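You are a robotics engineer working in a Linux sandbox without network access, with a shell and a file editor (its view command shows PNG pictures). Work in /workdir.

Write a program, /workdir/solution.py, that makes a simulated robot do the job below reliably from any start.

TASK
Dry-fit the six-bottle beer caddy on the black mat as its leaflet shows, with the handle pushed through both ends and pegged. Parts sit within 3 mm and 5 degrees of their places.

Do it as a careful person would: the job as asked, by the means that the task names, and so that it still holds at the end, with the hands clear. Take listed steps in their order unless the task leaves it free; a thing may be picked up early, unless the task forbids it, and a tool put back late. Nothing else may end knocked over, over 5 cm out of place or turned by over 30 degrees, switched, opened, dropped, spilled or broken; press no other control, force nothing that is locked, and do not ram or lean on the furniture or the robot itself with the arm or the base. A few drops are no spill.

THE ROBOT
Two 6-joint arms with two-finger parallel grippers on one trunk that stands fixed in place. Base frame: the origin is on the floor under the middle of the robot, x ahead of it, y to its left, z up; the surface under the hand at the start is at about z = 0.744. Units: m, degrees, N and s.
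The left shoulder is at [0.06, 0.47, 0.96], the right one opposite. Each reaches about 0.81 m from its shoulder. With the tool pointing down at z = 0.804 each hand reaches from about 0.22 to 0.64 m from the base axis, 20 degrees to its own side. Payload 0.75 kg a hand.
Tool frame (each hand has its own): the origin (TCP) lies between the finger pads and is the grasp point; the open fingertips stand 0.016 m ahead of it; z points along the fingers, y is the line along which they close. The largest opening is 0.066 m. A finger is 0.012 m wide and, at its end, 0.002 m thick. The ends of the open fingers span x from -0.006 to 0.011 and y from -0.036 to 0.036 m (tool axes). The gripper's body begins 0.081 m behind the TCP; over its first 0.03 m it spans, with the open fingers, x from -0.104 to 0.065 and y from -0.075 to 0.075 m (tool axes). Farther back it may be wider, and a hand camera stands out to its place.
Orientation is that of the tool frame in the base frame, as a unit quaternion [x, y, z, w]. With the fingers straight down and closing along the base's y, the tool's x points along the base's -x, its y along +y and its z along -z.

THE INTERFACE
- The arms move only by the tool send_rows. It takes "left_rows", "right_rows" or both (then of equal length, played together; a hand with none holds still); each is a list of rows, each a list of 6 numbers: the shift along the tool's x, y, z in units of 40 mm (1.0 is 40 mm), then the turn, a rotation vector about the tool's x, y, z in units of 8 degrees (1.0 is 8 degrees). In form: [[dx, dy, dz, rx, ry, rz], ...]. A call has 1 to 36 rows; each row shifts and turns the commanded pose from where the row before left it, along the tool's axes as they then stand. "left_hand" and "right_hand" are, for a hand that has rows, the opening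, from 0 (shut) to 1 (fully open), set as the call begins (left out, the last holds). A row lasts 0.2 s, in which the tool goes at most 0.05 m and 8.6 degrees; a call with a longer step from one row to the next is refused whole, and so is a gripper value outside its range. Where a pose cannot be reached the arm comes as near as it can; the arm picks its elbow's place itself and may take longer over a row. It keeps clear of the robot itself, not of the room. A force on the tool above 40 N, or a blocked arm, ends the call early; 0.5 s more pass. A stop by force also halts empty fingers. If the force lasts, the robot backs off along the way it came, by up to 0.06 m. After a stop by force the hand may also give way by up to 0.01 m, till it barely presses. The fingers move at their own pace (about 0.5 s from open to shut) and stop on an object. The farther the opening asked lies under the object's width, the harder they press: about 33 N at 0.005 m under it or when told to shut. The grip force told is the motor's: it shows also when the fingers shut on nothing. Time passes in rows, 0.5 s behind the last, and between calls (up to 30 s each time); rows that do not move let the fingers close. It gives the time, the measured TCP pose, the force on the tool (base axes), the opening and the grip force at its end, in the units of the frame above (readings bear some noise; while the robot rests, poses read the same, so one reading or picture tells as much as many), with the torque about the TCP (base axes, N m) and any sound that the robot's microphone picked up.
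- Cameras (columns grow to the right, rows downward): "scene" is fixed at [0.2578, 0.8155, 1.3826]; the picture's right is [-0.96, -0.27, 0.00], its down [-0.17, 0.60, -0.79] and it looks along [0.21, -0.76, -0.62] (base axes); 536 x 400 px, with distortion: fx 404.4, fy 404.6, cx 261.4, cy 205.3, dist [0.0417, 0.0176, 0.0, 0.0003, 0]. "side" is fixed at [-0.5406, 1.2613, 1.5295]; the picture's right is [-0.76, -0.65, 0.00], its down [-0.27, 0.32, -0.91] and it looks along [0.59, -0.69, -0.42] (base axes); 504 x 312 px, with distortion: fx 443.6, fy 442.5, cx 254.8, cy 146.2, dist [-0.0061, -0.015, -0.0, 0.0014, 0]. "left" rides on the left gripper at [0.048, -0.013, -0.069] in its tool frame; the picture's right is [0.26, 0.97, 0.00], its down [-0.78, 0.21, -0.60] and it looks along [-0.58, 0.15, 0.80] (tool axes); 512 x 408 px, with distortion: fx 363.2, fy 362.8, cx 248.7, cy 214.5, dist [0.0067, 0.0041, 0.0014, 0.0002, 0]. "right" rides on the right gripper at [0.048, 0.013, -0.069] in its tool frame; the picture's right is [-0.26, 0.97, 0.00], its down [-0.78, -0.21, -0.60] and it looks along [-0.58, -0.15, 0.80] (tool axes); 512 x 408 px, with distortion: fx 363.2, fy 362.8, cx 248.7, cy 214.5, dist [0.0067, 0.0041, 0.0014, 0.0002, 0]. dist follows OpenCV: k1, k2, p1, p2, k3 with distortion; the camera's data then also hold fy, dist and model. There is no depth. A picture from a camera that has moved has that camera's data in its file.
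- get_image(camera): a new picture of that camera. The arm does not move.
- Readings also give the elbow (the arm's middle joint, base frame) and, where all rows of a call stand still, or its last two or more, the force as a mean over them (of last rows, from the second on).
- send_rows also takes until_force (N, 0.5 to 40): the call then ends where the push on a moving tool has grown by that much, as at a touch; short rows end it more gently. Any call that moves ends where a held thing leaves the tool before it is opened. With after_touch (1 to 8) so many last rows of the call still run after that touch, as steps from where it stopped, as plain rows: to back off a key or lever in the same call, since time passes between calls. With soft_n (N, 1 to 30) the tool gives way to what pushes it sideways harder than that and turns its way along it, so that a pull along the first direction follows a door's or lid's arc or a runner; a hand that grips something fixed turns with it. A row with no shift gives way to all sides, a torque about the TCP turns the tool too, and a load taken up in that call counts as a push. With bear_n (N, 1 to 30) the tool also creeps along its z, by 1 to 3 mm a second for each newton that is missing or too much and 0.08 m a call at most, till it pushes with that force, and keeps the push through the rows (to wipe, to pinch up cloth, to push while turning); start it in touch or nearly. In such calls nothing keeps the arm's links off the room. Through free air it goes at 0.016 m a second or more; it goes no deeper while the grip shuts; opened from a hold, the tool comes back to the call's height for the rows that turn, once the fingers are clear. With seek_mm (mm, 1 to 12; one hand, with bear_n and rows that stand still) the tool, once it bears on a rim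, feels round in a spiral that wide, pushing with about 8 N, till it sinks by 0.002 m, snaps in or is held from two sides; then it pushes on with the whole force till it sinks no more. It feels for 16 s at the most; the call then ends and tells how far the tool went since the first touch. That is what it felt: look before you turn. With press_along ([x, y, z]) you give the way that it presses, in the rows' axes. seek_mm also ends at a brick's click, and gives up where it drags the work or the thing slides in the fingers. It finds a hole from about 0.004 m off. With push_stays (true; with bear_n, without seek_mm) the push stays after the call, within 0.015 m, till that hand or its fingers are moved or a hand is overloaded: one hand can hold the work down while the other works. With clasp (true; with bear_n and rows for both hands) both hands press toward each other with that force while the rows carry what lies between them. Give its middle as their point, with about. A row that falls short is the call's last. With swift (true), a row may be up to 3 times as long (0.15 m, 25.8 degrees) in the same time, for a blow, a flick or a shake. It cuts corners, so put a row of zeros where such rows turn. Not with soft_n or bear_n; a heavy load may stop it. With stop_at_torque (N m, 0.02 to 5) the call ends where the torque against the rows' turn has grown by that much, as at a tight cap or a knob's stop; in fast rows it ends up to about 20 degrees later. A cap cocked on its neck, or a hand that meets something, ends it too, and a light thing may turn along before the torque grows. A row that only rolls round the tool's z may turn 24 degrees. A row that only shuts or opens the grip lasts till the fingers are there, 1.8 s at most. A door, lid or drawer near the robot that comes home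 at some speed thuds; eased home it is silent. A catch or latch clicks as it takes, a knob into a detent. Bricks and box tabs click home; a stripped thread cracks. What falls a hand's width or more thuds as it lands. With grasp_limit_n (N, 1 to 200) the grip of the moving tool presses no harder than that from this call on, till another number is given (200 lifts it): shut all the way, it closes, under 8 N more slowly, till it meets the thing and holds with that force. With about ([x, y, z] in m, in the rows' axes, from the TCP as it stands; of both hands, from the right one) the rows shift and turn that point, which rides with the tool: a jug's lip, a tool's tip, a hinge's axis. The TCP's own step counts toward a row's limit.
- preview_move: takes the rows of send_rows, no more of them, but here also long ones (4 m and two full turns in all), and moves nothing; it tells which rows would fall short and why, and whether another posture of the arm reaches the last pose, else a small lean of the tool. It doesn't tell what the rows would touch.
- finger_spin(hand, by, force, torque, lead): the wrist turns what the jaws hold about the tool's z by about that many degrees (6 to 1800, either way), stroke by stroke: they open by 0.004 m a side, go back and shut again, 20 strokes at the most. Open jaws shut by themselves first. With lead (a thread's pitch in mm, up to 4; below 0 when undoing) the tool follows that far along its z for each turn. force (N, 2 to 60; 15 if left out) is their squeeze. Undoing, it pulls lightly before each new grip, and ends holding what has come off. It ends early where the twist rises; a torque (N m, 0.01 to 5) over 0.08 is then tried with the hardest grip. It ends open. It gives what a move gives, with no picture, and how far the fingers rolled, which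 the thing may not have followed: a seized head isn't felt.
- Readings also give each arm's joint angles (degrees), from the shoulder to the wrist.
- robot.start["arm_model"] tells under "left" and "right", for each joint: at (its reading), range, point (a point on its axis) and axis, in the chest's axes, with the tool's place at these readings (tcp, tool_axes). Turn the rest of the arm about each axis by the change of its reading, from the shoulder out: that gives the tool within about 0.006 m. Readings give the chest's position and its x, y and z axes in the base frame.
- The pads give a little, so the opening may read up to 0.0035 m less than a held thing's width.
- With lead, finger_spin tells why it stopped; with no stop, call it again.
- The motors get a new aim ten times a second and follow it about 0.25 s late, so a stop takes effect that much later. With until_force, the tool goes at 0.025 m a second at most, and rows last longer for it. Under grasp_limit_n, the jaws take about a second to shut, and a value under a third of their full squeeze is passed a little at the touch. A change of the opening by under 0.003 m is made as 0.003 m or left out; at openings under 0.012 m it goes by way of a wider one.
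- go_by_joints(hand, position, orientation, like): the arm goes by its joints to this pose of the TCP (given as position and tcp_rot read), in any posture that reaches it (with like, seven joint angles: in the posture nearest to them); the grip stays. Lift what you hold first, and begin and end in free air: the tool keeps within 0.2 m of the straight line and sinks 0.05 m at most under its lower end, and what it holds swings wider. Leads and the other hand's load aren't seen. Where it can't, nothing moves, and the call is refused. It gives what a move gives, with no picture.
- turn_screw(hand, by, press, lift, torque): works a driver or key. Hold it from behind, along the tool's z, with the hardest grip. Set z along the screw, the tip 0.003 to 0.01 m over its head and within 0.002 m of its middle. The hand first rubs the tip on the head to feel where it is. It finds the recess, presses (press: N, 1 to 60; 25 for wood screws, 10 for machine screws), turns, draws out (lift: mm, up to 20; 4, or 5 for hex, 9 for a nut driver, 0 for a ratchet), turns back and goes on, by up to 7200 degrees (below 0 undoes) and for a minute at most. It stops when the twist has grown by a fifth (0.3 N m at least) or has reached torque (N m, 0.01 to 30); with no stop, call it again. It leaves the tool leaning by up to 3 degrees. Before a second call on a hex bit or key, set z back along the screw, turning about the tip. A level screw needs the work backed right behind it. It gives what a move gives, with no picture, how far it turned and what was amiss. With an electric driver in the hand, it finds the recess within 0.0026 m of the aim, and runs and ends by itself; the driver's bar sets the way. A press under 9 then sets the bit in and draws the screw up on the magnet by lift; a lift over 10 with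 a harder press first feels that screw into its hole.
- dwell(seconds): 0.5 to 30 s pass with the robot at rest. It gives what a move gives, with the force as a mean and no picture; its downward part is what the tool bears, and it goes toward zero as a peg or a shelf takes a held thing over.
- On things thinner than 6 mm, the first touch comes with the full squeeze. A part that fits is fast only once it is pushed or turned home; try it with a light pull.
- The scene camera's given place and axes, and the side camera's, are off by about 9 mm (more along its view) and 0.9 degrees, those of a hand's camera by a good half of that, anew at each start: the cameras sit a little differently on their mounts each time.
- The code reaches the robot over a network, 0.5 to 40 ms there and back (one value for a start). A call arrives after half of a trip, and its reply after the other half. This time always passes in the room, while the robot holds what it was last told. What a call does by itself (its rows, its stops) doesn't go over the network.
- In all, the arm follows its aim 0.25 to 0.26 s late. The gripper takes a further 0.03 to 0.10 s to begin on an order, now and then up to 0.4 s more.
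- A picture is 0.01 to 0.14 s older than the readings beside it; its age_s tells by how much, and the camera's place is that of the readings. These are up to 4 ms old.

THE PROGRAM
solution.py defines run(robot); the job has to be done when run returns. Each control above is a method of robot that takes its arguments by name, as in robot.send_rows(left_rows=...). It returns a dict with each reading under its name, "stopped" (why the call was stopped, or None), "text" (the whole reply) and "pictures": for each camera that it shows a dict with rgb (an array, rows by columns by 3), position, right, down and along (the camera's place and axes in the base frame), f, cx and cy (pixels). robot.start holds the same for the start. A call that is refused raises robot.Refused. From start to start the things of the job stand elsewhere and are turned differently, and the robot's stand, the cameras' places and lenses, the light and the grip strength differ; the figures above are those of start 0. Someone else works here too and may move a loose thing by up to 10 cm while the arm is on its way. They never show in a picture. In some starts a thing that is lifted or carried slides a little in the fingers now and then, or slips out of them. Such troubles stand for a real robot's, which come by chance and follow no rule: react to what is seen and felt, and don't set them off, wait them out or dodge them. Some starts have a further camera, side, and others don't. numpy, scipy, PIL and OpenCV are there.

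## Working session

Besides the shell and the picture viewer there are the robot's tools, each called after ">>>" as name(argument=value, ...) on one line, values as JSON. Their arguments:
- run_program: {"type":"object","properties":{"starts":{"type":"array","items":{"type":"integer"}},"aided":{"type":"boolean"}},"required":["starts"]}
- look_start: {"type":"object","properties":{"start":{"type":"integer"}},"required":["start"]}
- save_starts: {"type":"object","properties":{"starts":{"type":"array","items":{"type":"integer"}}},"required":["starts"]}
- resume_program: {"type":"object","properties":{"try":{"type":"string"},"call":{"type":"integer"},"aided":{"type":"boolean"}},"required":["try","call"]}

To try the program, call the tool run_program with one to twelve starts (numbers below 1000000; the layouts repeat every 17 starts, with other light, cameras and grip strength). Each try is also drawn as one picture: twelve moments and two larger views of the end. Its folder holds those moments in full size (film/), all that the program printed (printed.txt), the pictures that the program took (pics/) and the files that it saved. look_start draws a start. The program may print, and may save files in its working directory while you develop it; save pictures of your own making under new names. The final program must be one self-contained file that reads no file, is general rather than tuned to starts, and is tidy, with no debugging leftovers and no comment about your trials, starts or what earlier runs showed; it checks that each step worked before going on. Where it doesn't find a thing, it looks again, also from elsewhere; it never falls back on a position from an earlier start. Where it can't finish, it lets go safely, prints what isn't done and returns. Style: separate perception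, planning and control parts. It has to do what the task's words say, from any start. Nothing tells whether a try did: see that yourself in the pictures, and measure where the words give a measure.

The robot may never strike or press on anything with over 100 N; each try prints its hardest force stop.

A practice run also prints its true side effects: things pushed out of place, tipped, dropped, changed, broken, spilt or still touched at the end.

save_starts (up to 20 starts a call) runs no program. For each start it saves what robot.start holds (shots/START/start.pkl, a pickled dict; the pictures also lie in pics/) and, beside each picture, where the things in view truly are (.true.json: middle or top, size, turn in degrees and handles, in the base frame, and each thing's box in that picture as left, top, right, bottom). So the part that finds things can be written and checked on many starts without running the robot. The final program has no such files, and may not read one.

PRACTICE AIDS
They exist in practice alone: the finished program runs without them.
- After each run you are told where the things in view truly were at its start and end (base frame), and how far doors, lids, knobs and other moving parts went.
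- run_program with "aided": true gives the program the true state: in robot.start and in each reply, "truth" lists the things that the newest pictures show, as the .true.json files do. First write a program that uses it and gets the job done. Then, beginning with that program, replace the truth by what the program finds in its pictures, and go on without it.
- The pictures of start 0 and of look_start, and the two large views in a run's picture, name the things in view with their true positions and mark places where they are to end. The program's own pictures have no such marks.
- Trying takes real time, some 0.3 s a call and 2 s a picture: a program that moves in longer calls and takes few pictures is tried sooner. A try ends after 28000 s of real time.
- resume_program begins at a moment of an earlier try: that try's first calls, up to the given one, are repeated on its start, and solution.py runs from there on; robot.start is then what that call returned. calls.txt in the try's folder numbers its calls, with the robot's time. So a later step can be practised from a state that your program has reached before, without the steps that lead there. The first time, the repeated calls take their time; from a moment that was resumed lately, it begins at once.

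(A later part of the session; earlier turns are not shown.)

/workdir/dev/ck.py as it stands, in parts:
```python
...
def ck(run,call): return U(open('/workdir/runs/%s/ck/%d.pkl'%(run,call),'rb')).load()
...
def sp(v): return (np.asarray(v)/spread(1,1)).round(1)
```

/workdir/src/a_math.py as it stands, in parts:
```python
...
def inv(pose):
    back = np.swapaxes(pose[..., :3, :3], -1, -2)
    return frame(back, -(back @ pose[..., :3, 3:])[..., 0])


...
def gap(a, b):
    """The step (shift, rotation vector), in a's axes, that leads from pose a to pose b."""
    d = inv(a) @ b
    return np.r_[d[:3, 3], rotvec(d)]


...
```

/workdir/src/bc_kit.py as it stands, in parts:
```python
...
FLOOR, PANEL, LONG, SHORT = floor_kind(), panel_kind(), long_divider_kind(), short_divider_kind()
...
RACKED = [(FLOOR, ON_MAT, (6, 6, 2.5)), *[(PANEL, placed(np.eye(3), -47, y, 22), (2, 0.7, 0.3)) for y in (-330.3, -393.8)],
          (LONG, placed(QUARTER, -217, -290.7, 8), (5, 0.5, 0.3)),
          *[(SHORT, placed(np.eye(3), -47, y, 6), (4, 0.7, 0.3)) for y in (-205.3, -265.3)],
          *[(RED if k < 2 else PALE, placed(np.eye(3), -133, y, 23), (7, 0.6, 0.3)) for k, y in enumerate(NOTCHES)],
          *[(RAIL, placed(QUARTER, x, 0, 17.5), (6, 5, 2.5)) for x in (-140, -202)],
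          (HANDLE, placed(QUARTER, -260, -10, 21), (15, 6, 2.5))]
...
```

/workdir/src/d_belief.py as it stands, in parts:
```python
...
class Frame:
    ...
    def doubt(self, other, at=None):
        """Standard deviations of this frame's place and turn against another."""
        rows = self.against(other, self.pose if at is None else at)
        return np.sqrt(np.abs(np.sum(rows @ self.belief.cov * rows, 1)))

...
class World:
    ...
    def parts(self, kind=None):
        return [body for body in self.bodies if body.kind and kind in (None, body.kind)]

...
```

```bash
cd /workdir && cat dev/ck.py dev/k.sh dev/lg.sh dev/ed.py; ls runs | tail -20; ls runs/035_start116; W=170 dev/k.sh 035_start116 1 235 | tail -90
```

```text
exec(open('/workdir/dev/lib.py').read())
class U(pickle.Unpickler):
    def persistent_load(s,k):
        if isinstance(k,dict): return Picture(dict(k,rgb=cv2.imdecode(np.frombuffer(k['rgb'],np.uint8),1)))
        return None if k=='rec' else eval(k,globals())
    def find_class(s,m,n):
        if n.split('.')[0] in globals() and not m.startswith(('numpy','scipy')): return eval(n,globals())
        return super().find_class(m,n)
def ck(run,call): return U(open('/workdir/runs/%s/ck/%d.pkl'%(run,call),'rb')).load()
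def st(run,call): return U(open('/workdir/runs/%s/st/%04d.pkl'%(run,call),'rb')).load()
def sp(v): return (np.asarray(v)/spread(1,1)).round(1)
#!/bin/bash
# k.sh run [from] [to] : key lines of the log
W=${W:-150} /workdir/dev/lg.sh $1 $2 $3 | grep -v "TEXT ..stops so far[^,]*, the hardest at [0-9]* N.. None\|glide TROUBLE\|send TROUBLE" | grep "TROUBLE\| fit \|remainder\|adopt\|take [a-z]\|seek\|CHECK\|TEXT\|regain.*True\|END" | sed "s/remainder ->/rem/; s/fitting /f/; s/ of [0-9.]* astray/ a/; s/^ *\([0-9]*\) *[0-9]* */\1 /"
#!/bin/bash
# lg.sh run [from] [to] : condensed log
f=$(ls -d /workdir/runs/$1*/ | head -1)log.txt
awk -v a=${2:-0} -v b=${3:-99999} '$1>=a && $1<=b' $f | sed 's/ lead \[[^]]*\]//; s/np.True_/T/; s/np.False_/F/; s/array//g; s/  */ /g' | cut -c1-${W:-190}
def sub(p,*pairs):
    p='/workdir/'+p;s=open(p).read()
    for a,b in zip(pairs[::2],pairs[1::2]):
        assert a in s,(p,a)
        s=s.replace(a,b)
    open(p,'w').write(s)
def between(p,a,b,new):
    p='/workdir/'+p;s=open(p).read();i=s.index(a);j=s.index(b,i+1) if b else len(s)
    open(p,'w').write(s[:i]+new+s[j:])
029_start102
029_start111
029_start113
029_start115
030_start113
031_start113
032_start113
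033_start103
033_start105
033_start106
033_start107
033_start108
033_start110
034_start103
035_start112
035_start114
035_start116
035_start117
035_start118
035_start119
calls.txt
ck
film
film.png
joints.pkl
log.txt
ov
pics
printed.txt
solution.py
st
5 regain -> ('handle0', True)
5 regain slide True handle0 [-54.9 -0.2 0.1 0.1 -0.1 0.3]
7 regain slide True handle0 [-4.9 -0.1 -0.2 -0.2 -0.1 0.2]
9 seek handle0
10 regain -> ('top_rail1', True)
10 regain -> ('top_rail0', True)
10 seek -> (False, '[299. -87. 759.] x[ 0.03 -1. -0.05] z[ 0.01 -0.05 1. ]')
10 seek pale_slat3
13 seek -> (False, '[479. 448. 748.] x[-0.91 -0.42 0.02] z[-0.42 0.91 -0.05]')
13 seek peg0
13 seek -> (False, '[408. 155. 765.] x[0.83 0.55 0.06] z[-0.03 -0.05 1. ]')
13 seek peg1
18 seek -> (False, '[330. 428. 766.] x[ 0.85 0.52 -0. ] z[ 0.01 -0.01 1. ]')
18 CHECKPOINT 1 set_floor 18
18 take floor0 right c[125. 0. -3.] tilt 38 head 0 q[ 51. 63. 49. -39. 49. 71.] cost 167.5
37 take floor0 left c[-125. 0. -3.] tilt 38 head 2 q[ 35. 40. 98. -66. 23. 94.] cost 160.6
53 take floor0 left c[-125. 0. -3.] tilt 37 head 4 q[ 36. 40. 99. -66. 25. 97.] cost 160.9
69 take floor0 left c[-125. 0. -3.] tilt 37 head 4 q[ 36. 40. 99. -66. 25. 97.] cost 160.8
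85 regain -> ('top_rail0', True)
85 CHECKPOINT 2 end panel 85
91 regain -> ('handle0', True)
91 regain -> ('top_rail1', True)
93 take end_panel0 right c[ 0. 0. 160.] tilt 75 head 1 q[ 44. 21. 123. -122. 52. -31.] cost 0.0
102 fit end_panel0 f0.0 right c[ 1. -0. 159.] tilt 75 head 3 q[ 57. 49. 68. -93. 51. -66.] cost 1.2
114 rem 6.5 a 1.9 off [ 1.6 1.1 6.4 0.2 -0.3 -0.2]
120 rem 5.4 a 1.0 off [ 0.9 0.4 5.4 -0.1 -0.4 -0. ]
133 rem 2.8 a 1.0 off [ 0.5 -0.6 2.8 -0.3 -0. -0. ]
136 rem 3.6 a 1.5 off [ 0.5 -1.4 3.6 -0.3 0. -0. ]
139 fit -> (([-0.1, -0.9, -0.2, -0.6, -0.2, -0.1]), 'floor', ([-1.1, -3.3, 0.2, 0.1, 0. , 3.1]))
139 adopt -> ('end_panel0', T, ([-0.1, -0.9, -0.2, -0.6, -0.2, -0.1]))
139 CHECKPOINT 3 end panel 139
139 take end_panel1 right c[ 0. 0. 190.] tilt 83 head 1 q[ 36. 15. 133. -137. 58. -21.] cost 0.2
142 regain -> ('short_divider0', True)
148 take end_panel1 left c[ 0. 0. 130.] tilt 75 head -137 q[43. 41. 64. 74. 91. 74.] cost 0.8
157 fit end_panel1 f0.0 left c[ 0. -0. 129.] tilt 75 head 3 q[ 45. 32. 112. -117. 54. -32.] cost 0.8
177 rem 6.1 a 0.5 off [ 0.3 -0.4 6.1 1.1 -0.4 -0.4]
186 rem 6.1 a 2.0 off [ 1.6 -0.7 6.1 0.7 -0.8 -0.2]
207 rem -0.2 a 0.5 off [ 0.2 0.6 -0.3 -0.3 -0.2 0.2]
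210 rem 2.1 a 0.6 off [-0.3 -0.4 2.1 -0.3 0.3 -0.2]
213 fit -> (([ 0.1, -0.3, -0.2, -0.2, 0. , -0.1]), 'floor', ([-1.9, -2.9, 0.4, 0.1, 0. , 2.9]))
213 adopt -> ('end_panel1', T, ([ 0.1, -0.3, -0.2, -0.2, 0. , -0.1]))
213 CHECKPOINT 4 long divider 213
213 seek short_divider0
227 seek -> (False, '[ 505. -211. 817.] x[-1. -0.01 0. ] z[-0. 0.06 -1. ]')
227 take long_divider0 right c[-49. 0. 66.] tilt 45 head 90 q[ 16. 17. 135. 76. 44. 40.] cost 0.2
```

```bash
cd /workdir && cat dev/trace.py dev/ex6.py build.py
```

```text
# ---- development tracing (appended to solution.py for practice runs only)
import time,pickle,os,traceback,functools,sys
np.set_printoptions(precision=2,suppress=True,linewidth=200)
LOG=open('log.txt','w');T0=time.time();STATE={'depth':0,'pic':0}
def say(*a): print('%4d %5.0f '%(STATE['rec'].n if 'rec' in STATE else 0,time.time()-T0)+'  '*STATE['depth']+' '.join(map(str,a)),file=LOG,flush=True)
class Rec:
    def __init__(s,robot,n=0): s.robot=robot;s.start=robot.start;s.Refused=robot.Refused;s.n=n;s.wait=0;s.last=robot.start;STATE['rec']=s
    def __getattr__(s,n):
        if n.startswith('__'): raise AttributeError(n)
        def f(**k):
            t=time.time();r=getattr(s.robot,n)(**k);s.wait+=time.time()-t;s.n+=1
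            if n!='get_image':
                s.last=r
                odd=[l for l in r['text'].split('\n') if l.strip() and not l.startswith(('clock','left_','right_','chest')) and 'joints allow' not in l and 'stops so far' not in l]
                if odd or r['stopped']: say('TEXT',odd,r['stopped'])
            return r
        return f
    def __reduce__(s): return (int,())
def nm(b): return b.name if isinstance(b,Hand) else b.kind.name.replace(' ','_')+str(STATE['world'].parts(b.kind).index(b)) if getattr(b,'kind',None) else 'fix'
def sp(v): return (np.asarray(v)/spread(1,1)).round(1)
def wrap(cls,name,before=None,after=None):
    f=getattr(cls,name)
    @functools.wraps(f)
    def g(self,*a,**k):
        if before: say(name,before(self,*a,**k));STATE['depth']+=1
        try: r=f(self,*a,**k)
        except Trouble as e: say(name,'TROUBLE',e);raise
        finally:
            if before: STATE['depth']-=1
        if after:
            m=after(self,r,*a,**k)
            if m is not None: say(name+' ->',m)
        return r
    setattr(cls,name,g)
def overlay(S,label):
    W=S.world;st=S.stretches(W.present()+list(W.hands.values()));s=2
    im=cv2.resize(S.picture.rgb[...,::-1].astype(np.uint8),None,fx=s,fy=s,interpolation=cv2.INTER_CUBIC)
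    for i in range(len(st.pixel)):
        t=st.normal[i,::-1]*[1,-1]*st.length[i]*0.2
        a,b=[tuple(np.round((((st.pixel[i]+k*t)+0.5)*s-0.5)*16).astype(int)) for k in(1,-1)]
        cv2.line(im,a,b,(0,255,0),1,cv2.LINE_AA,4)
    cv2.putText(im,label,(4,30),0,1,(0,255,255),2);os.makedirs('ov',exist_ok=True);cv2.imwrite('ov/%s.jpg'%label,im)
def ev(S): return ' '.join('%s %d/%.2f%s'%(nm(b),e.amount[0],e.support[0],'!' if e.against else '') for b,e in S.evidence.items() if e.amount[0]>60 and b.kind)
def after_look(c,S,name,*a):
    overlay(S,'%04d_%s'%(STATE['rec'].n,name));W=c.world;held=[W.held(h) for h in W.hands.values() if W.held(h)]
    return name+' '+ev(S)+''.join(' | inhand %s'%inhand(p) for p in held)
def inhand(p):
    G=inv(p.value);return '%s'%sp(gap(STATE.get('grip',G)@frame(place=PAD),G@frame(place=PAD)))
def hdesc(h,pose):
    T=pose@h.grip;return '%s c%s tilt %.0f head %.0f q%s cost %.1f'%(h.hand.name,(apply(h.grip,PAD)/MM).round(0),np.arccos(-T[2,2])/DEG,np.arctan2(T[1,2],T[0,2])/DEG,(h.hand.linkage.joints(T)/DEG).round(0),h.cost)
def st_arm(d,pose=None):
    n=d.hand.name;r=STATE['rec'].last;e='' if pose is None else 'err %s %.1f'%(((d.hand.pose[:3,3]-pose[:3,3])/MM).round(1),norm(gap(pose,d.hand.pose)[3:])/DEG)
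    return '%s %s lead %s F %s w %.1f'%(n,e,((d.linkage.joints(d.aim)-d.hand.parent.read)/DEG),np.round(r[n+'_contact_force']),r[n+'_gripper_width']*1000)
wrap(Crew,'look',None,after_look)
wrap(Sighting,'regain',None,lambda S,r,b,*a:(overlay(S,'%04d_regain'%STATE['rec'].n),nm(b),r)[1:])
wrap(Drive,'travel',None,lambda d,r,space,c,*a:'%d corners q%s '%(len(c),(c[-1]/DEG).round(0))+st_arm(d,d.linkage.tool(c[-1])))
wrap(Drive,'glide',None,lambda d,r,poses,*a,**k:st_arm(d,poses[-1]))
wrap(Drive,'settle',lambda d,pose,at,tol,*a:sp(gap(np.eye(4),inv(at)@pose@inv(d.hand.pose)@at)),lambda d,r,pose,at,tol,*a:(sp(gap(np.eye(4),inv(at)@pose@inv(d.hand.pose)@at))))
wrap(Drive,'grip',None,lambda d,r,*a,**k:st_arm(d))
def _take(H,h): STATE['grip']=h.grip;return nm(H.part)+' '+hdesc(h,H.part.pose)
wrap(Handling,'take',_take,lambda H,r,h:r and inhand(H.part))
def _fit(H,h): STATE['grip']=h.twin@STATE.get('grip',h.grip);return nm(H.part)+' fitting %.1f '%h.fitting.cost+hdesc(h,h.fitting.outline()[-1]@h.twin)
wrap(Handling,'fit',_fit,lambda H,r,h:(sp(misfit(H.world,H.part,h.fitting.place)[0]),'floor',sp(gap(H.world.mat.pose@ON_MAT,H.world.floor.pose))))
wrap(Handling,'line_up',lambda H,f,s:'',lambda H,r,f,s:'doubt %.2f'%H.question(f,s).doubt())
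wrap(Handling,'stroke',lambda H,f,s:'',lambda H,r,f,s:r)
wrap(Handling,'remainder',None,lambda H,r,f,s:'%.1f of %.1f astray %.1f off %s'%(r[0]/MM,s.slack/MM,r[1]/MM,sp(gap(f.seat(s.mate)@s.path[-1],H.part.pose))))
wrap(Handling,'back_out',lambda H,f:'');wrap(Handling,'put_down',lambda H:'');wrap(Handling,'approach',None,lambda H,r,h:'REPLAN' if r is None else None)
def onb(T): b=inv(STATE['world'].bench.pose)@T;return '%s x%s z%s'%((b[:3,3]/MM+[552,-2,740]).round(0),b[:3,0].round(2),b[:3,2].round(2))
wrap(Search,'seek',lambda S,p:nm(p),lambda S,r,p:(p.lost,onb(p.pose)))
wrap(Search,'sweep',lambda S,u:'%.0f'%u.odds.sum())
wrap(Crew,'inspect',lambda C,p,*a:nm(p)+' trust %s'%p.trust,lambda C,r,p,*a:'trust %s'%p.trust)
wrap(Finder,'best',None,lambda F,r,p:'%s score %.0f wit %d %s'%(onb(r[0]),r[1],len(F.witnesses(p,r[0])[0]),[tuple(int(v[0]) for v in c.weigh(Marks(p.shape.edges,p.shape.soft,300),r[0][None],1.5,p.kind.red)) for c in F.clues]))
wrap(Job,'recover',lambda J:'');wrap(Job,'adopt',None,lambda J,r,p,pl:(nm(p),r,sp(misfit(J.world,p,pl)[0])) if norm(misfit(J.world,p,pl)[0][:3])<.1 else None)
def _slide(S,b): STATE['pre']=b.pose
_sl=Sighting.slide
def _slide(S,b):
    p=b.pose;_sl(S,b)
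    if not np.array_equal(p,b.pose): say('regain slide True',nm(b),sp(gap(p,b.pose)))
Sighting.slide=_slide
wrap(Planner,'plan',None,lambda P,r,f:[(h.hand.name,round(float(h.cost),1)) for h in r])
wrap(Handling,'drag',lambda H,h,t:h.name,lambda H,r,h,t:('floor',sp(gap(H.world.mat.pose@ON_MAT,H.world.floor.pose))))
def _send(d,r,aims,*a,**k):
    p=d.world.held(d.hand)
    with open('joints.pkl','ab') as f: pickle.dump((STATE['rec'].n,d.hand.name,np.array([d.linkage.joints(x) for x in aims]),d.hand.parent.read,d.lead.way,d.lead.terms(d.hand.parent.read,d.lead.way),STATE['rec'].last['clock'],STATE['rec'].last[d.hand.name+'_contact_force'],sys._getframe(2).f_locals.get('free')),f)
wrap(Drive,'send',None,_send)
wrap(Lookout,'best',None,lambda L,r,*a,**k:'%s promise %.2f'%(L.hand.name,r[1]))
def dump(obj,path,keep=None):
    os.makedirs(os.path.dirname(path),exist_ok=True)
    known={id(Hand.Joints):'Hand.Joints'}
    for k,v in list(globals().items()):
        if isinstance(v,(Kind,Shape)) and k.isupper() or isinstance(v,type) and v.__module__==Kind.__module__: known[id(v)]=k
        if isinstance(v,Kind) and k.isupper():
            known[id(v.shape)]=k+'.shape'
            for i,p in enumerate(v.places): known[id(p)]='%s.places[%d]'%(k,i)
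    for i,v in enumerate(RACKS): known[id(v)]='RACKS[%d]'%i
    class P(pickle.Pickler):
        def persistent_id(s,o):
            if isinstance(o,Rec): return 'rec'
            if id(o) in known: return known[id(o)]
            if isinstance(o,Sighting): return 'None'
            if isinstance(o,Picture):
                t=o.told;rgb=o.rgb if o is keep else 0*o.rgb
                return dict(rgb=cv2.imencode('.png',rgb.astype(np.uint8))[1].tobytes(),f=o.given[0,0],fy=o.given[0,1],cx=o.given[1,0],cy=o.given[1,1],dist=o.dist,right=t[:3,0],down=t[:3,1],along=t[:3,2],position=t[:3,3])
    P(open(path,'wb')).dump(obj)
def checkpoint(obj,label):
    n=STATE['rec'].n;say('CHECKPOINT',label,n);dump(obj,'ck/%d.pkl'%n)
_look=Crew.look
def _look2(C,name,recent=None):
    STATE['recent']=recent;return _look(C,name,recent)
Crew.look=_look2
_abs=Sighting.absorb
def _abs2(S):
    if 'world' in STATE: dump((S.world,S.name,S.picture,STATE.get('recent')),'st/%04d.pkl'%STATE['rec'].n,S.picture)
    return _abs(S)
Sighting.absorb=_abs2
def unpersist(k):
    if isinstance(k,dict): return Picture(dict(k,rgb=cv2.imdecode(np.frombuffer(k['rgb'],np.uint8),1)))
    return STATE.get('rec') if k=='rec' else eval(k,globals())
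def restore(path):
    class U(pickle.Unpickler):
        def persistent_load(s,k): return unpersist(k)
    return U(open(path,'rb')).load()

def guard(cls,name):
    f=getattr(cls,name)
    @functools.wraps(f)
    def g(self,*a,**k):
        try: return f(self,*a,**k)
        except Trouble: raise
        except Exception: say('UNEXPECTED TROUBLE',traceback.format_exc());traceback.print_exc();raise
    setattr(cls,name,g)
for n in ('fill','survey','set_floor','inspect','let_go','recover'): guard(Job,n)
def run(robot):
    cfg=eval(open('/workdir/dev/cfg').read());R=Rec(robot,cfg.get('call',0))
    try:
        if cfg.get('run'):
            J,first=restore('/workdir/runs/%s/ck/%d.pkl'%(cfg['run'],cfg['call']));J.sightings=[]
        else: J,first=Job(R),0
        STATE['world']=J.world;steps=J.steps();persist=Job.persist
        def traced(J,*step):
            k=next((k for k,s in enumerate(steps) if s is not None and len(s)==len(step) and all(a is b or a==b if not isinstance(a,np.ndarray) else a is b for a,b in zip(s[:4],step))),None)
            if k is not None: checkpoint((J,k),'%d %s'%(k,step[1].name if len(step)>1 else step[0].__name__))
            return persist(J,*step)
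        Job.persist=traced;Job.steps=lambda J:steps[first:cfg.get('until',99)]
        J.run()
        for p in J.world.fitted(): say('END',nm(p),sp(gap(p.place,p.value) if p.kind is not FLOOR else gap(J.world.mat.pose@ON_MAT,p.pose)),'trust %s'%p.trust)
    except Exception: traceback.print_exc()
    print('calls',R.n,'wait %.0f total %.0f'%(R.wait,time.time()-T0))
# build.py [dev files...] -> solution.py
import sys,glob
src=''.join(open(f).read().rstrip('\n')+'\n' for f in sorted(glob.glob('src/*.py')))
if __name__=='__main__':
    for f in sys.argv[1:]: src+='\n\n'+open(f).read()
    open('solution.py','w').write(src);print(len(src.splitlines()),'lines')
```

```bash
cd /workdir && W=260 dev/lg.sh 035_start116 139 148; W=260 dev/lg.sh 035_start116 213 227 | cut -c1-260; python3 - <<'E'
exec(open('/workdir/dev/ck.py').read())
for c in (18,85,139,213):
    W=ck('035_start116',c)[0].world
    for p,(k,pose,_) in zip(W.parts(),RACKED):
        if k is SHORT: print(c,sp(gap(pose,inv(W.bench.pose)@p.pose)),p.trust,p.lost,sp(p.doubt(W.bench)))
E
```

```text
 139 221 look -> left floor0 908/0.68 end_panel0 1592/0.42
 139 221 fit -> (([-0.1, -0.9, -0.2, -0.6, -0.2, -0.1]), 'floor', ([-1.1, -3.3, 0.2, 0.1, 0. , 3.1]))
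 139 221 adopt -> ('end_panel0', T, ([-0.1, -0.9, -0.2, -0.6, -0.2, -0.1]))
 139 221 CHECKPOINT 3 end panel 139
 139 222 plan -> [('right', 0.2), ('left', 0.8)]
 139 222 take end_panel1 right c[ 0. 0. 190.] tilt 83 head 1 q[ 36. 15. 133. -137. 58. -21.] cost 0.2
 141 224 travel -> 4 corners q[ 48. 5. 146. -126. 65. -23.] right err [-0.4 -0.1 -1.8] 0.1 F [-1. 2. 5.] w 65.9
 142 225 regain -> ('short_divider0', True)
 142 225 look -> right end_panel0 180/0.36 end_panel1 1889/0.59 short_divider1 165/0.69
 143 226 glide -> right err [-0.3 0.7 0.3] 0.2 F [-8. -4. 6.] w 40.0
 144 228 look -> right end_panel1 1698/0.46
 145 228 glide -> right err [ 0.7 0.8 -0. ] 0.3 F [-7. -4. 3.] w 40.0
 145 228 settle [-0.1 0.7 -0.7 0.3 -0.1 0.2]
 145 228 settle -> [-0.1 0.7 -0.7 0.3 -0.1 0.2]
 146 229 take -> [ 0.5 -0. 1.3 0. 0.2 -0. ]
 147 229 glide -> right err [-1.1 -0.1 1.1] 0.4 F [ 0. 1. -12.] w 11.5
 147 230 plan -> [('right', 0.0), ('left', 0.8)]
 148 231 travel -> 3 corners q[ 74. 0. 122. -123. 38. -47.] right err [-2.9 0.4 0.4] 0.3 F [ -3. -10. -2.] w 11.5
 148 231 take end_panel1 left c[ 0. 0. 130.] tilt 75 head -137 q[43. 41. 64. 74. 91. 74.] cost 0.8
 213 293 look -> right floor0 967/0.56 end_panel0 775/0.50 end_panel1 721/0.45 long_divider0 72/0.72 red_slat0 167/0.52 red_slat1 96/0.39 top_rail0 748/0.55 top_rail1 802/0.51 handle0 232/0.87
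 213 293 fit -> (([ 0.1, -0.3, -0.2, -0.2, 0. , -0.1]), 'floor', ([-1.9, -2.9, 0.4, 0.1, 0. , 2.9]))
 213 293 adopt -> ('end_panel1', T, ([ 0.1, -0.3, -0.2, -0.2, 0. , -0.1]))
 213 293 CHECKPOINT 4 long divider 213
 213 293 seek short_divider0
 214 294 look -> scene floor0 220/0.41 end_panel0 282/0.37 end_panel1 511/0.42 short_divider1 101/0.36 red_slat0 333/0.32! red_slat1 333/0.38! pale_slat0 341/0.40! pale_slat1 350/0.46 pale_slat2 360/0.47 pale_slat3 447/0.37 top_rail0 99/0.39 top_rail1 180/0.39
 215 295 look -> side floor0 145/0.18 end_panel0 372/0.37 end_panel1 509/0.43 red_slat0 219/0.48 red_slat1 225/0.60 pale_slat0 232/0.58 pale_slat1 239/0.39 pale_slat2 337/0.35 pale_slat3 365/0.45 top_rail0 133/0.39 top_rail1 116/0.37
 215 296 best -> [ 261. -149. 741.] x[-0.04 1. -0. ] z[-0.14 -0. 0.99] score 25 wit 0 [(46, 159), (-6, 46)]
 215 296 inspect short_divider0 trust [0. 0.]
 215 296 best -> right promise 0.67
 216 299 travel -> 2 corners q[47. 39. 77. 36. 86. 54.] right err [-0.1 -0. -1.3] 0.7 F [-10. -10. 2.] w 65.9
 217 300 look -> right long_divider0 215/0.65 top_rail1 418/0.71 handle0 411/0.40
 217 300 inspect -> trust [0. 0.]
 217 302 best -> [ 362. -124. 808.] x[ 0.04 -0.92 -0.39] z[-1. -0.03 -0.02] score 88 wit 0 [(0, 0), (0, 0), (87, 439)]
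 217 302 inspect short_divider0 trust [0. 0.]
 217 302 best -> right promise 0.48
 218 304 travel -> 3 corners q[ 70. 42. 66. -21. 87. -2.] right err [0. 1.6 0.6] 0.2 F [ 5. 17. -3.] w 65.9
 219 305 look -> right floor0 462/0.69 long_divider0 416/0.70 short_divider1 113/0.60 top_rail0 869/0.52 top_rail1 1011/0.61 handle0 608/0.79
 219 305 inspect -> trust [0. 0.]
 219 309 best -> [353. -85. 818.] x[ 0.13 -0.86 -0.5 ] z[-0.98 -0.03 -0.2 ] score 221 wit 1 [(0, 0), (0, 0), (-29, 133), (340, 1046)]
 219 309 inspect short_divider0 trust [0. 0.]
 219 310 best -> left promise 1.21
 220 312 travel -> 4 corners q[ 62. -4. 131. 6. 23. 11.] left err [ 0.1 -0.3 0.4] 0.3 F [ 1. -1. 7.] w 65.9
 221 314 regain -> ('top_rail0', False)
 221 314 look -> left floor0 360/0.50 end_panel0 973/0.53 long_divider0 398/0.55 short_divider1 256/0.46 top_rail0 847/0.45! top_rail1 1027/0.53 handle0 614/0.63
 221 314 inspect -> trust [0. 0.]
 221 318 best -> [ 353. -101. 818.] x[ 0.12 -0.89 -0.45] z[-0.98 -0.02 -0.22] score 189 wit 1 [(0, 0), (0, 0), (-25, 276), (393, 1237), (-77, 414)]
 221 318 inspect short_divider0 trust [0. 0.]
 221 318 best -> right promise 0.48
 222 321 travel -> 3 corners q[40. 49. 64. 51. 86. 50.] right err [ 1.6 -2.3 0.8] 0.2 F [1. 0. 5.] w 65.9
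 223 321 look -> right floor0 95/0.71 long_divider0 118/0.40 top_rail0 757/0.64 top_rail1 906/0.78 handle0 612/0.37
 223 321 inspect -> trust [0. 0.]
 223 325 best -> [ 353. -102. 817.] x[ 0.12 -0.89 -0.45] z[-0.98 -0.02 -0.21] score 99 wit 1 [(0, 0), (0, 0), (-20, 279), (385, 1261), (-77, 419), (-136, 972)]
 223 325 sweep 792
 224 327 travel -> 3 corners q[40. 30. 74. -7. 93. 18.] right err [ 1.5 -2.1 0.5] 0.6 F [14. 12. -3.] w 65.9
 225 328 look -> right floor0 83/0.61 short_divider1 608/0.73
 225 332 best -> [ 506. -211. 816.] x[-1. -0. -0.] z[ 0. 0.05 -1. ] score 202 wit 2 [(8, 41), (0, 0), (0, 0), (41, 196), (59, 239), (0, 0), (72, 267)]
 225 332 inspect short_divider0 trust [0. 0.]
 225 332 best -> right promise 0.50
 226 334 travel -> 2 corners q[ 41. 28. 88. -10. 51. 6.] right err [0.1 0.5 2. ] 0.3 F [12. 10. -4.] w 65.9
 227 335 look -> right floor0 444/0.60 end_panel0 421/0.50 short_divider0 940/0.59 short_divider1 756/0.69
 227 335 inspect -> trust [3. 3.]
 227 335 seek -> (False, '[ 505. -211. 817.] x[-1. -0.01 0. ] z[-0. 0.06 -1. ]')
 227 340 plan -> [('right', 0.2), ('left', 4.6)]
 227 340 take long_divider0 right c[-49. 0. 66.] tilt 45 head 90 q[ 16. 17. 135. 76. 44. 40.] cost 0.2
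18 [ 0.3 -0.1  0.  -0.   0.  -0.1] [3. 1.] False [0.9 0.3 0.3 0.2 0.2 0.2]
18 [ 0.4 -0.3  0.  -0.1 -0.1  0.3] [3.    1.369] False [0.6 0.3 0.3 0.2 0.2 0.2]
85 [-0.1 -0.1  0.1  0.  -0.1 -0.2] [3. 3.] False [0.4 0.3 0.2 0.2 0.2 0.1]
85 [ 0.  -0.4  0.1 -0.1 -0.   0. ] [3.    1.714] False [0.5 0.3 0.3 0.2 0.2 0.2]
139 [ 0.  -0.6  0.4  0.1  0.6 -0.1] [3. 3.] False [0.3 0.2 0.1 0.2 0.1 0.1]
139 [ 0.4 -0.5 -0.2  0.  -0.2  0. ] [2.96  2.999] False [0.4 0.2 0.2 0.1 0.1 0.1]
213 [11.4 -4.6  0.7 -0.   0.7  0.7] [-1.     0.354] False [13.5  0.7  0.5  0.3  0.3  0.7]
213 [ 0.5 -0.3 -0.1  0.1 -0.2  0. ] [3. 3.] False [0.4 0.2 0.2 0.1 0.1 0.1]
```

```bash
cd /workdir && cat src/g_space.py src/i_grip.py
```

```text
# ---------------------------------------------------------------- planning: free space and ways through it

class Trouble(Exception):
    """A step did not work out."""


class NoWay(Trouble):
    """No plan was found, and nothing has moved."""


class Space:
    """What one arm, with what it carries, has to keep clear of."""

    SWEEP = np.array([0.65, 0.65, 0.5, 0.22, 0.3, 0.16])  # about how far each joint moves the hand, m per radian
    SAFE = 25 * MM

    def __init__(self, world, hand, opening=None, load=None, ignored=(), others=None):
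        """load: (part, its pose in the tool's axes); others: boxes in the place of the other arm."""
        self.linkage = hand.linkage
        self.gripper = hand.linkage.hand(hand.opening if opening is None else opening)
        self.load = load and load[0].shape.boxes.at(load[1])
        self.sweep = self.SWEEP + (norm(self.load.poses[:, :3, 3]) + norm(self.load.halves)).max() * 0.6 if load else self.SWEEP
        ignored = [*ignored, load and load[0]]
        things = [body.boxes.grown(world.slack(body)) for body in world.present() if body not in ignored]
        bench = Boxes.join([TABLE, SURROUNDINGS.grown(5 * MM), *[STRAYS] * world.searching]).at(world.bench.pose)
        self.obstacles = Boxes.join([TRUNK, bench, *things, *([self.arm_of(world.other(hand))] if others is None else others)])

    @staticmethod
    def arm_of(hand, q=None, opening=None, margin=8 * MM):
        q = hand.q if q is None else q
        gripper = hand.linkage.hand(hand.opening if opening is None else opening)
        return Boxes.join([hand.linkage.links(q).grown(margin), gripper.at(hand.linkage.tool(q)).grown(margin)])

    def clearance(self, q, enough=SAFE):
        """The least gap that the arm and its load keep; -1 beyond the joints' limits."""
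        upper, fore, wrist, tool = self.linkage.frames(q)
        upper, fore, wrist = (boxes.at(pose) for boxes, pose in zip(Linkage.LINKS, (upper, fore, wrist)))
        carried = Boxes.join([self.gripper, self.load] if self.load else [self.gripper]).at(tool)
        out = np.minimum(Boxes.join([fore, wrist, carried]).clearance(self.obstacles, enough), carried.clearance(upper, enough))
        if self.load:
            out = np.minimum(out, self.load.at(tool).clearance(fore, enough))
        return np.where(self.linkage.leeway(q) < 0, -1, out)

    def reach(self, tools, enough=SAFE):
        """For rows of tool poses that follow each other: the joint angles, and the least clearance of each row."""
        q = self.linkage.joints(tools)
        good = np.all(self.linkage.leeway(q) > 0, -1) & np.all(np.abs(np.diff(q, axis=-2)) < 40 * DEG, (-1, -2))
        clear = np.full(good.shape, -1.0)
        if good.any():
            clear[good] = self.clearance(q[good], enough).min(-1)
        return q, clear

    def length(self, a, b):
        return norm((b - a) * self.sweep)

    def route(self, start, goal, patience=1500):
        """Corners of a free way in joint space. Near its ends the way may be as narrow as they are."""
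        ends = np.array([start, goal])
        floors = np.minimum(self.clearance(ends), self.SAFE)
        if floors[1] < 0:
            raise NoWay("the goal is not free")
        floors = floors - 0.3 * np.abs(floors) - 0.2 * MM
        rng = np.random.default_rng(0)

        def free_part(a, b):
            """The last free point on the line from a to b."""
            line = np.linspace(a, b, int(self.length(a, b) / 0.012) + 2)[1:]
            needed = np.minimum((floors + 0.12 * self.length(line[:, None], ends)).min(1), self.SAFE)
            for first in range(0, len(line), 24):
                blocked = np.flatnonzero(self.clearance(line[first:first + 24]) < needed[first:first + 24])
                if len(blocked):
                    return line[first + blocked[0] - 3] if first + blocked[0] >= 3 else a
            return b

        def joined(a, b):
            return np.array_equal(free_part(a, b), b)

        def escape(end):
            """A point up from an end, or back along its fingers."""
            tool = self.linkage.tool(end)
            away = unit(rng.uniform(0, 1) * EZ - rng.uniform(0, 1) * tool[:3, 2] + rng.normal(0, 0.25, 3))
            return self.linkage.joints(moved(tool, away * rng.uniform(0.03, 0.2)))

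        if joined(start, goal):
            return [start, goal]
        trees = [[(end, None)] for end in ends]

        def grow(tree, aim):
            near = int(np.argmin(self.length(np.array([node for node, _ in tree]), aim)))
            new = free_part(tree[near][0], aim)
            if not np.array_equal(new, tree[near][0]):
                tree.append((new, near))
            return np.array_equal(new, aim)

        def branch(tree):
            nodes, k = [], len(tree) - 1
            while k is not None:
                nodes.append(tree[k][0])
                k = tree[k][1]
            return nodes

        for turn in range(patience):
            side = turn % 2
            if turn < 8 or rng.random() < 0.4:
                aim = escape(trees[side][rng.integers(len(trees[side]))][0])
            else:
                aim = start + (goal - start) * rng.random() + rng.normal(0, min(0.25 + turn / 150, 1), 6) * [0.6, 0.6, 0.6, 1, 1, 1]
            size = len(trees[side])
            grow(trees[side], np.clip(aim, *(self.linkage.LIMITS + [0.01, -0.01]).T))
            if len(trees[side]) > size and grow(trees[1 - side], trees[side][-1][0]):
                return self.shortened(branch(trees[0])[::-1] + branch(trees[1])[1:], joined, rng)
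        raise NoWay("no free way was found")

    def shortened(self, corners, joined, rng):
        for turn in range(16):
            k = 0
            while turn % 5 == 0 and k < len(corners) - 2:
                if joined(corners[k], corners[k + 2]):
                    del corners[k + 1]
                else:
                    k += 1
            if len(corners) > 2:
                k = rng.integers(1, len(corners) - 1)
                cut = corners[k] + (corners[k + rng.choice([-1, 1])] - corners[k]) * rng.uniform(0.2, 0.7)
                if joined(corners[k - 1], cut) and joined(cut, corners[k + 1]):
                    corners[k] = cut
        return corners

    def paced(self, corners):
        """Joint angles for each row along a way: slowly where it is narrow, with a rest at each corner."""
        rows = []
        for a, b in zip(corners, corners[1:]):
            line = np.linspace(a, b, int(self.length(a, b) / 0.01) + 3)
            tools = self.linkage.tool(line)
            pace = np.clip(self.clearance(line, 0.05)[1:] * 0.9, 0.012, 0.044)
            turned = norm(rotvec(inv(tools[:-1]) @ tools[1:]))
            time_at = np.r_[0, np.cumsum(np.maximum(norm(np.diff(tools[:, :3, 3], axis=0)) / pace, turned / (8 * DEG)) + 1e-6)]
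            shares = np.interp(np.linspace(0, time_at[-1], int(time_at[-1]) + 2)[1:], time_at, np.linspace(0, 1, len(line)))
            rows += [a + (b - a) * share for share in (*shares, 1)]
        return np.array(rows)


# ---------------------------------------------------------------- planning: grips and hand-overs

class Pinch:
    """Grips across one pair of a part's faces, as tool poses in the part's axes. Its twins give further ones."""

    def __init__(self, kind, axis, width, centres, cost=0.0):
        self.width, self.cost = width * MM, cost
        flips, angles = grid([0, np.pi], np.arange(0, 360, 7.5) * DEG)
        turns = np.roll(np.eye(3), axis - 1, 0) @ rz(flips) @ ry(angles)
        poses = frame(turns, np.array(centres)[:, None] * MM - turns @ PAD).reshape(-1, 4, 4)
        gripper = Linkage("left").hand(self.width + 2 * MM)
        palm = Linkage("left").palm.grown(8 * MM)
        self.poses = poses[Boxes.join([gripper, palm]).at(poses).clearance(kind.shape.boxes, MM) > 0]


def flat(xs, zs):
    return [(x, 0, z) for x in xs for z in zs]


def slat_pinches(kind):
    return [Pinch(kind, 1, 12, flat((0, 18, 55, 75, 97), (0,)) + flat((0, 18, 55, 75), (7,))),
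            Pinch(kind, 1, 5.8, [(114, 0, 2), (125, 0, 9)], 0.3), Pinch(kind, 2, 26, flat((0, 50, 95), (0,)), 1)]


PINCHES = {
    FLOOR: [Pinch(FLOOR, 0, 13.6, [(125.2, 0, -3)])],
    PANEL: [Pinch(PANEL, 1, 12, flat((0, 16, 32), (100, 130, 160)) + flat((55,), (60, 90))),
            Pinch(PANEL, 1, 12, flat((0, 14), (190,)), 0.2), Pinch(PANEL, 0, 55, flat((0,), (214,)), 2)],
    LONG: [Pinch(LONG, 1, 6, flat((0, 12, 23, 49, 62, 78, 95), (66, 50)))],
    SHORT: [Pinch(SHORT, 1, 6, flat((0, 20, 40, 57), (61, 48)))],
    PALE: slat_pinches(PALE), RED: slat_pinches(RED),
    RAIL: [Pinch(RAIL, 1, 32, flat((0, 40, 80, 105, 126.5), (0,))),
           Pinch(RAIL, 2, 11, [(x, y, 0) for x in (0, 50, 90, 125) for y in (0, 8)], 0.3)],
    HANDLE: [Pinch(HANDLE, 1, 18, flat((0, 35, 78, 108, 138), (0,))), Pinch(HANDLE, 2, 18, flat((0, 35, 78, 108, 140), (0,)))],
    PEG: [Pinch(PEG, 1, 15, flat((0,), (7, 13, 19))), Pinch(PEG, 1, 15, flat((0,), (3, 22)), 0.5),
          Pinch(PEG, 1, 8, flat((0,), (-13, -20)), 1.5), Pinch(PEG, 2, 51, flat((0, 2.5), (-0.5,)), 3)]}
SPARE = 8 * MM  # how much wider than the part the fingers open, at the least


class Hold:
    """One hand's grip on a part."""

    def __init__(self, hand, grip, width, cost=0.0, fitting=None):
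        self.hand, self.grip, self.width, self.cost, self.fitting = hand, grip, width, cost, fitting
        self.pose = None  # of the part when the hand takes it over from the other, or lays it down
        self.twin = None  # the turn of the part's axes that the fitting takes
        self.way = None  # the part's poses from where it is free to where the hand takes it


def width_across(kind, grip):
    """How wide the part is between the fingers of a grip."""
    pinches = PINCHES[kind]
    tips = (kind.twins @ grip @ frame(place=PAD))[:, None]
    apart = [np.min(norm((tips - pinch.poses @ frame(place=PAD))[..., :3, :] * [0, 0.05, 0, 1]).sum(-1)) for pinch in pinches]
    return pinches[int(np.argmin(apart))].width


def shortfall(value, enough):
    return np.where(value < 0, np.inf, np.clip(1 - value / enough, 0, 1) ** 2)


def strain(kind, poses, grips):
    """The cost of the twist that a part's weight puts on the fingers."""
    tools = poses @ grips
    lever = poses[..., :3, :3] @ kind.centre + poses[..., :3, 3] - tools[..., :3, 3] - tools[..., :3, :3] @ PAD
    torque = np.einsum("...ji,...j->...i", tools[..., :3, :3], np.cross(lever, -kind.weight * EZ))
    return np.sum((torque / [0.04, 0.08, 0.08]) ** 2, -1)


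def unsteadiness(q):
    """The straighter the elbow, the less truly the arm follows small steps."""
    return 1 / np.sin(np.maximum(q[..., 2] - 11 * DEG, 5 * DEG) / 2)


class Planner:
    """Chooses how a part gets from where it is into its place."""

    BACK = np.array([12, 30, 55, 85]) * MM
    WAYS = np.array([ry(angle * DEG) @ -EZ for angle in (0, 30, -30, 60, -60)])

    HAND_OVER, RELAY, DESPERATE = 3.0, 10.0, 18.0  # costs
    GRACE = 1.0 * MM  # by how much the boxes may overlap for a grip that is already taken

    def __init__(self, world, part):
        self.world, self.part, self.kind, self.fittings = world, part, part.kind, []
        self.rng = np.random.default_rng()
        self.expected = 0.0

    @property
    def begun(self):
        return any(fitting.begun for fitting in self.fittings)

    def space(self, hand, width, others=()):
        return Space(self.world, hand, width + SPARE, ignored=[self.part], others=list(others))

    @staticmethod
    def rate(space, tools, grace=0.0, care=0.0):
        """The cost of rows of tool poses that follow each other."""
        q, clear = space.reach(tools, 12 * MM)
        return (4 * shortfall(clear + grace, 12 * MM) + 3 * shortfall(space.linkage.leeway(q).min(-1), 12 * DEG)
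                + care * unsteadiness(q).mean(-1))

    def exits(self, space, tools, grips, grace=0.0):
        """For each tool pose the best straight way of the open fingers off the part, and its cost."""
        steps = frame(place=self.WAYS[:, None] * self.BACK[:, None])
        lines = tools[:, None, None] @ steps
        costs = self.rate(space, np.concatenate([np.broadcast_to(tools[:, None, None], lines[:, :, :1].shape), lines], 2), grace)
        free = space.gripper.at(grips[:, None] @ steps[:, -1]).clearance(self.kind.shape.boxes, 25 * MM)
        costs = 0.5 * costs + 2 * shortfall(free, 25 * MM) + 0.3 * (1 + self.WAYS[:, 2])
        best = np.argmin(costs, 1)
        return lines[np.arange(len(best)), best], costs[np.arange(len(best)), best]

    def options(self, hand, poses, fitting=None):
        """The cost of each twin of each grip, for a part that goes through the poses to where it rests."""
        out = []
        for pinch in PINCHES[self.kind]:
            space, grips = self.space(hand, pinch.width), self.kind.twins[:, None] @ pinch.poses
            costs = pinch.cost + strain(self.kind, poses[-1], grips) + (fitting.charge(grips) if fitting else 0)
            costs[space.linkage.leeway(space.linkage.joints(poses[-1] @ grips)) < 0] = np.inf
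            good = np.isfinite(costs)
            costs[good] += np.where(space.reach((poses[-1] @ grips[good])[:, None], MM)[1] > 0, 0, np.inf)
            good = np.isfinite(costs)
            costs[good] += self.rate(space, poses @ grips[good][:, None], care=fitting.care if fitting else 0)
            good = np.isfinite(costs) & (costs <= costs.min(0) + 0.3)
            costs[good] += self.exits(space, poses[-1] @ grips[good], grips[good])[1]
            out.append(np.where(good, costs, np.inf))
        return np.hstack(out)

    def lift(self):
        """The part's poses from where it is free of its neighbours down to where it rests."""
        poses = moved(self.part.pose, np.arange(0.025, 0.3, 0.015)[:, None] * EZ)
        others = Boxes.join([body.boxes for body in self.world.present() if body is not self.part])
        free = self.kind.shape.boxes.at(poses).clearance(others, 15 * MM) >= 15 * MM
        return np.array([*poses[np.argmax(free)::-2], self.part.pose])

    def holds(self, hand, costs, fitting=None):
        """The grips that have a finite cost, each with its best twin, by their number."""
        pinches = [(pinch, pose) for pinch in PINCHES[self.kind] for pose in pinch.poses]
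        twins = np.argmin(costs, 0)
        return {k: Hold(hand, self.kind.twins[twin] @ pinches[k][1], pinches[k][0].width, costs[twin, k], fitting)
                for k, twin in enumerate(twins) if np.isfinite(costs[twin, k])}

    def best_holds(self, hand, ways):
        """For each grip, the hold in the best of some ways, each of which is the part's poses and a fitting or None."""
        found = {}
        for poses, fitting in ways:
            for k, hold in self.holds(hand, self.options(hand, poses, fitting), fitting).items():
                if k not in found or hold.cost < found[k].cost:
                    found[k], hold.way = hold, poses
        return found

    def first_holds(self, hand):
        """The holds that can take the part up, or back out of a fitting in which it has stuck."""
        begun = [(fitting.way_to(self.part.pose @ twin), inv(twin)) for fitting in self.fittings for twin in self.kind.twins[:4]]
        ways = [poses @ back for (poses, distance), back in begun if distance < 1]
        return self.best_holds(hand, [(poses, None) for poses in ways or [self.lift()]])

    def last_holds(self, hand):
        return self.best_holds(hand, [(fitting.outline(), fitting) for fitting in self.fittings])

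    def present_cost(self, fittings, twins, grace):
        """The least cost of fitting the part as it is held, and the fitting and the twin of the part that have it."""
        hand, grips = self.part.parent, twins @ inv(self.part.value)
        space, best = self.space(hand, width_across(self.kind, grips[0])), (np.inf, None, None)
        for fitting in fittings:
            poses = fitting.outline()
            costs = (fitting.charge(grips) + strain(self.kind, poses[-1], grips) + self.exits(space, poses[-1] @ grips, grips, grace)[1]
                     + self.rate(space, poses @ grips[:, None], grace, fitting.care))
            best = min(best, (costs.min(), fitting, twins[np.argmin(costs)]), key=lambda each: each[0])
        return best

    def present_hold(self, twins):
        grip = inv(self.part.value)
        hold = Hold(self.part.parent, grip, width_across(self.kind, grip))
        hold.cost, hold.fitting, hold.twin = self.present_cost(self.fittings, twins, self.GRACE)
        return hold

    def few(self, holds, count, scatter=1.5):
        """Some good holds, of differing sorts."""
        return sorted(holds, key=lambda hold: hold.cost + self.rng.exponential(scatter))[:count]

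    def pairs(self, givers, takers, rounds=20):
        """Pairs of holds that leave each other room, with their cost, the cheapest first."""
        found = []
        for scatter in 1.5 + 0.4 * np.arange(rounds):
            some = self.few(givers, 10, scatter)
            if len(found) >= 20 or not some:
                break
            hands = [giver.hand.linkage.closing(giver.width, SPARE).at(giver.grip) for giver in some]
            held = Boxes(np.array([each.poses for each in hands]), hands[0].halves)
            for taker in self.few(takers, 14, scatter):
                grips = self.kind.twins[self.rng.permutation(len(self.kind.twins))[:6]] @ taker.grip
                room = taker.hand.linkage.closing(taker.width, 2 * SPARE).at(grips[:, None]).clearance(held, 30 * MM)
                costs = taker.cost + 3 * shortfall(room - 4.5 * MM, 25 * MM)
                found += [(some[k].cost + costs[n, k], some[k], Hold(taker.hand, grips[n], taker.width, taker.cost, taker.fitting))
                          for n, k in np.argwhere(np.isfinite(costs))]
        return sorted(found, key=lambda pair: pair[0])

    def meeting(self, giver, taker):
        """The cost and the part's pose for handing it from one hold to the other."""
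        count = 1500
        turns = np.vstack([rz(self.rng.uniform(-np.pi, np.pi, count)) @ rx(self.rng.normal(0, 0.1, count)),
                           Rotation.random(count, self.rng).as_matrix()])
        middle = (giver.grip[:3, 3] + taker.grip[:3, 3]) / 2
        places = self.rng.uniform([0.3, -0.1, 0.93], [0.48, 0.1, 1.15], (len(turns), 3))
        poses = frame(turns, places - turns @ middle)
        ready = taker.grip @ shift(z=-self.BACK[-1])
        qs = [hold.hand.linkage.joints(poses @ grip) for hold, grip in ((giver, giver.grip), (taker, taker.grip), (taker, ready))]
        costs = (2 * shortfall(np.min([giver.hand.linkage.leeway(q) for q in qs], 0) - 4 * DEG, 25 * DEG)
                 + 0.5 * (strain(self.kind, poses, giver.grip) + strain(self.kind, poses, taker.grip))
                 + 0.05 * np.sum((qs[0] - giver.hand.q) ** 2, 1) + 0.05 * np.sum(qs[1][:, 3:] ** 2, 1))
        for k in np.argsort(costs)[:8]:
            if np.isfinite(costs[k]):
                arms = [Space.arm_of(hold.hand, q[k], hold.width + SPARE, 0) for hold, q in zip((giver, taker), qs)]
                loaded = Space(self.world, giver.hand, load=(self.part, inv(giver.grip)), others=[taker.hand.linkage.links(qs[1][k])])
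                taking = self.space(taker.hand, taker.width, [giver.hand.linkage.links(qs[0][k])])
                if min(loaded.clearance(qs[0][k], 0.04), taking.clearance(qs[1][k], 0.04)) >= 0.04:
                    ways = [self.exits(self.space(hold.hand, hold.width, [arm]), (poses[k] @ hold.grip)[None], hold.grip[None])[1][0]
                            for hold, arm in zip((giver, taker), arms[::-1])]
                    if np.isfinite(sum(ways)):
                        return costs[k] + sum(ways) / 2, poses[k]
        return np.inf, None

    def hand_over(self, pairs, tries=12):
        """The cheapest of the first pairs that can meet: its cost and its two holds."""
        best = (np.inf, [])
        for number, (cost, giver, taker) in enumerate(pairs[:8 * tries]):
            if cost + self.HAND_OVER > best[0] or (number >= tries and best[1]):
                break
            more, taker.pose = self.meeting(giver, taker)
            best = min(best, (cost + more + self.HAND_OVER, [giver, taker]), key=lambda plan: plan[0])
        return best

    def plans_in_place(self):
        """For a part that is already in a joint: its present hold, or else those of the idle hands."""
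        self.part.relabel(misfit(self.world, self.part, self.fittings[0].place)[1])
        if isinstance(self.part.parent, Hand):
            holds = [self.present_hold(np.eye(4)[None])]
        else:
            holds = [hold for hand in self.world.idle() for hold in self.last_holds(hand).values()]
        return [(hold.cost, [hold]) for hold in holds]

    def plans_afresh(self):
        hands = self.world.hands.values()
        if isinstance(self.part.parent, Hand):
            present = self.present_hold(self.kind.twins)
            plans = [(present.cost, [present])]
            if present.cost < self.expected + 3:
                return plans
            firsts = {hand: {-1: Hold(hand, present.grip, present.width)} if hand is present.hand else {} for hand in hands}
        else:
            firsts, plans = {hand: self.first_holds(hand) for hand in hands}, []
        lasts = {hand: self.last_holds(hand) for hand in hands}
        for hand in hands:
            plans += [(first.cost + lasts[hand][k].cost, [first]) for k, first in firsts[hand].items() if k in lasts[hand]]
        for hand in hands:
            other = self.world.other(hand)
            least = sum(min((hold.cost for hold in holds.values()), default=np.inf) for holds in (firsts[hand], lasts[other]))
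            if least + self.HAND_OVER < min((cost for cost, _ in plans), default=np.inf):
                plans.append(self.hand_over(self.pairs(firsts[hand].values(), lasts[other].values())))
        if not any(np.isfinite(cost) for cost, _ in plans):
            plans = [self.by_way_of(self.world.other(hand), firsts[hand], lasts[hand]) for hand in hands]
        if self.kind is PEG and min(cost for cost, _ in plans) > self.DESPERATE:
            plans += self.by_way_of_bench([hold for each in firsts.values() for hold in each.values()], lasts)
        self.expected = min((hold.cost for each in lasts.values() for hold in each.values()), default=0)
        return plans

    def plan(self, fittings):
        """The holds through which the part passes; the last one fits it. If it is held, the first is the present one."""
        self.fittings = fittings
        plans = self.plans_in_place() if self.begun else self.plans_afresh()
        cost, holds = min(plans, key=lambda plan: plan[0], default=(np.inf, []))
        if not np.isfinite(cost):
            raise NoWay(f"no way was found to bring the {self.kind.name} into its place")
        return holds

    def resting_place(self, hold):
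        """The cost and the pose for setting the part down: rather flat, clear of everything else, where both hands reach."""
        shape, count = self.kind.shape, 12000
        sides = np.array([rx(k * 90 * DEG) for k in range(4)] + [ry(90 * DEG), ry(-90 * DEG)])
        sides = frame(self.rng.choice((sides[:, None] @ self.kind.twins[:, :3, :3]).reshape(-1, 3, 3), count))
        low, high = (bound[..., 2] for bound in shape.boxes.at(sides).bounds())
        drops, middle = self.rng.choice([1, 5, 13, 23], count) * MM, local(self.world.bench.pose, np.array([0.38, 0, 0]))[:2]
        places = np.c_[np.clip(self.rng.normal(middle, (0.08, 0.2), (count, 2)), (-0.25, -0.4), (0.1, 0.5)), drops - low.min(1)]
        poses = self.world.bench.pose @ frame(rz(self.rng.integers(8, size=count) * 45 * DEG), places) @ sides
        space = Space(self.world, hold.hand, hold.width + SPARE, (self.part, inv(hold.grip)))
        lines = np.array([moved(poses, up * EZ) for up in (0.06, 0.03, 0)]).swapaxes(0, 1) @ hold.grip
        hemmed = shape.boxes.grown(0.02).at(moved(poses, 0.02 * EZ)).clearance(space.obstacles, 0)
        floating = shape.boxes.at(poses).clearance(space.obstacles, 0.025)
        costs = drops + 5 * floating + high.max(1) - low.min(1) - hemmed + 0.1 * norm(places[:, :2] - middle)
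        costs[space.reach(lines, MM)[1] <= 0] = np.inf
        return costs.min(), poses[np.argmin(costs)]

    def by_way_of(self, helper, firsts, lasts):
        """A plan in which one hand changes its grip while the helper holds the part."""
        costs = np.hstack([pinch.cost + strain(self.kind, np.eye(4), pinch.poses) for pinch in PINCHES[self.kind]])
        middles = self.few(self.holds(helper, costs[None]).values(), 60)
        onward = [(middle, self.hand_over(self.pairs([middle], lasts.values(), 1), 1)[0]) for middle in middles[:30] if lasts]
        takers = [Hold(helper, middle.grip, middle.width, cost) for middle, cost in onward if np.isfinite(cost)]
        return self.hand_over(self.pairs(firsts.values(), takers))

    def by_way_of_bench(self, firsts, lasts):
        """Plans in which the part is laid down where a hand can take it as the fitting needs."""
        plans = []
        for hold in map(copy, (self.few(firsts, 12) * 12)[:12]):
            cost, hold.pose = self.resting_place(hold)
            way = moved(hold.pose, np.outer([0.04, 0], EZ))
            onward = [again.cost + lasts[hand][k].cost for hand in lasts if lasts[hand] and np.isfinite(cost)
                      for k, again in self.holds(hand, self.options(hand, way)).items() if k in lasts[hand]]
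            plans.append((hold.cost + 100 * cost + self.RELAY + min(onward, default=np.inf), [hold]))
        return plans
```

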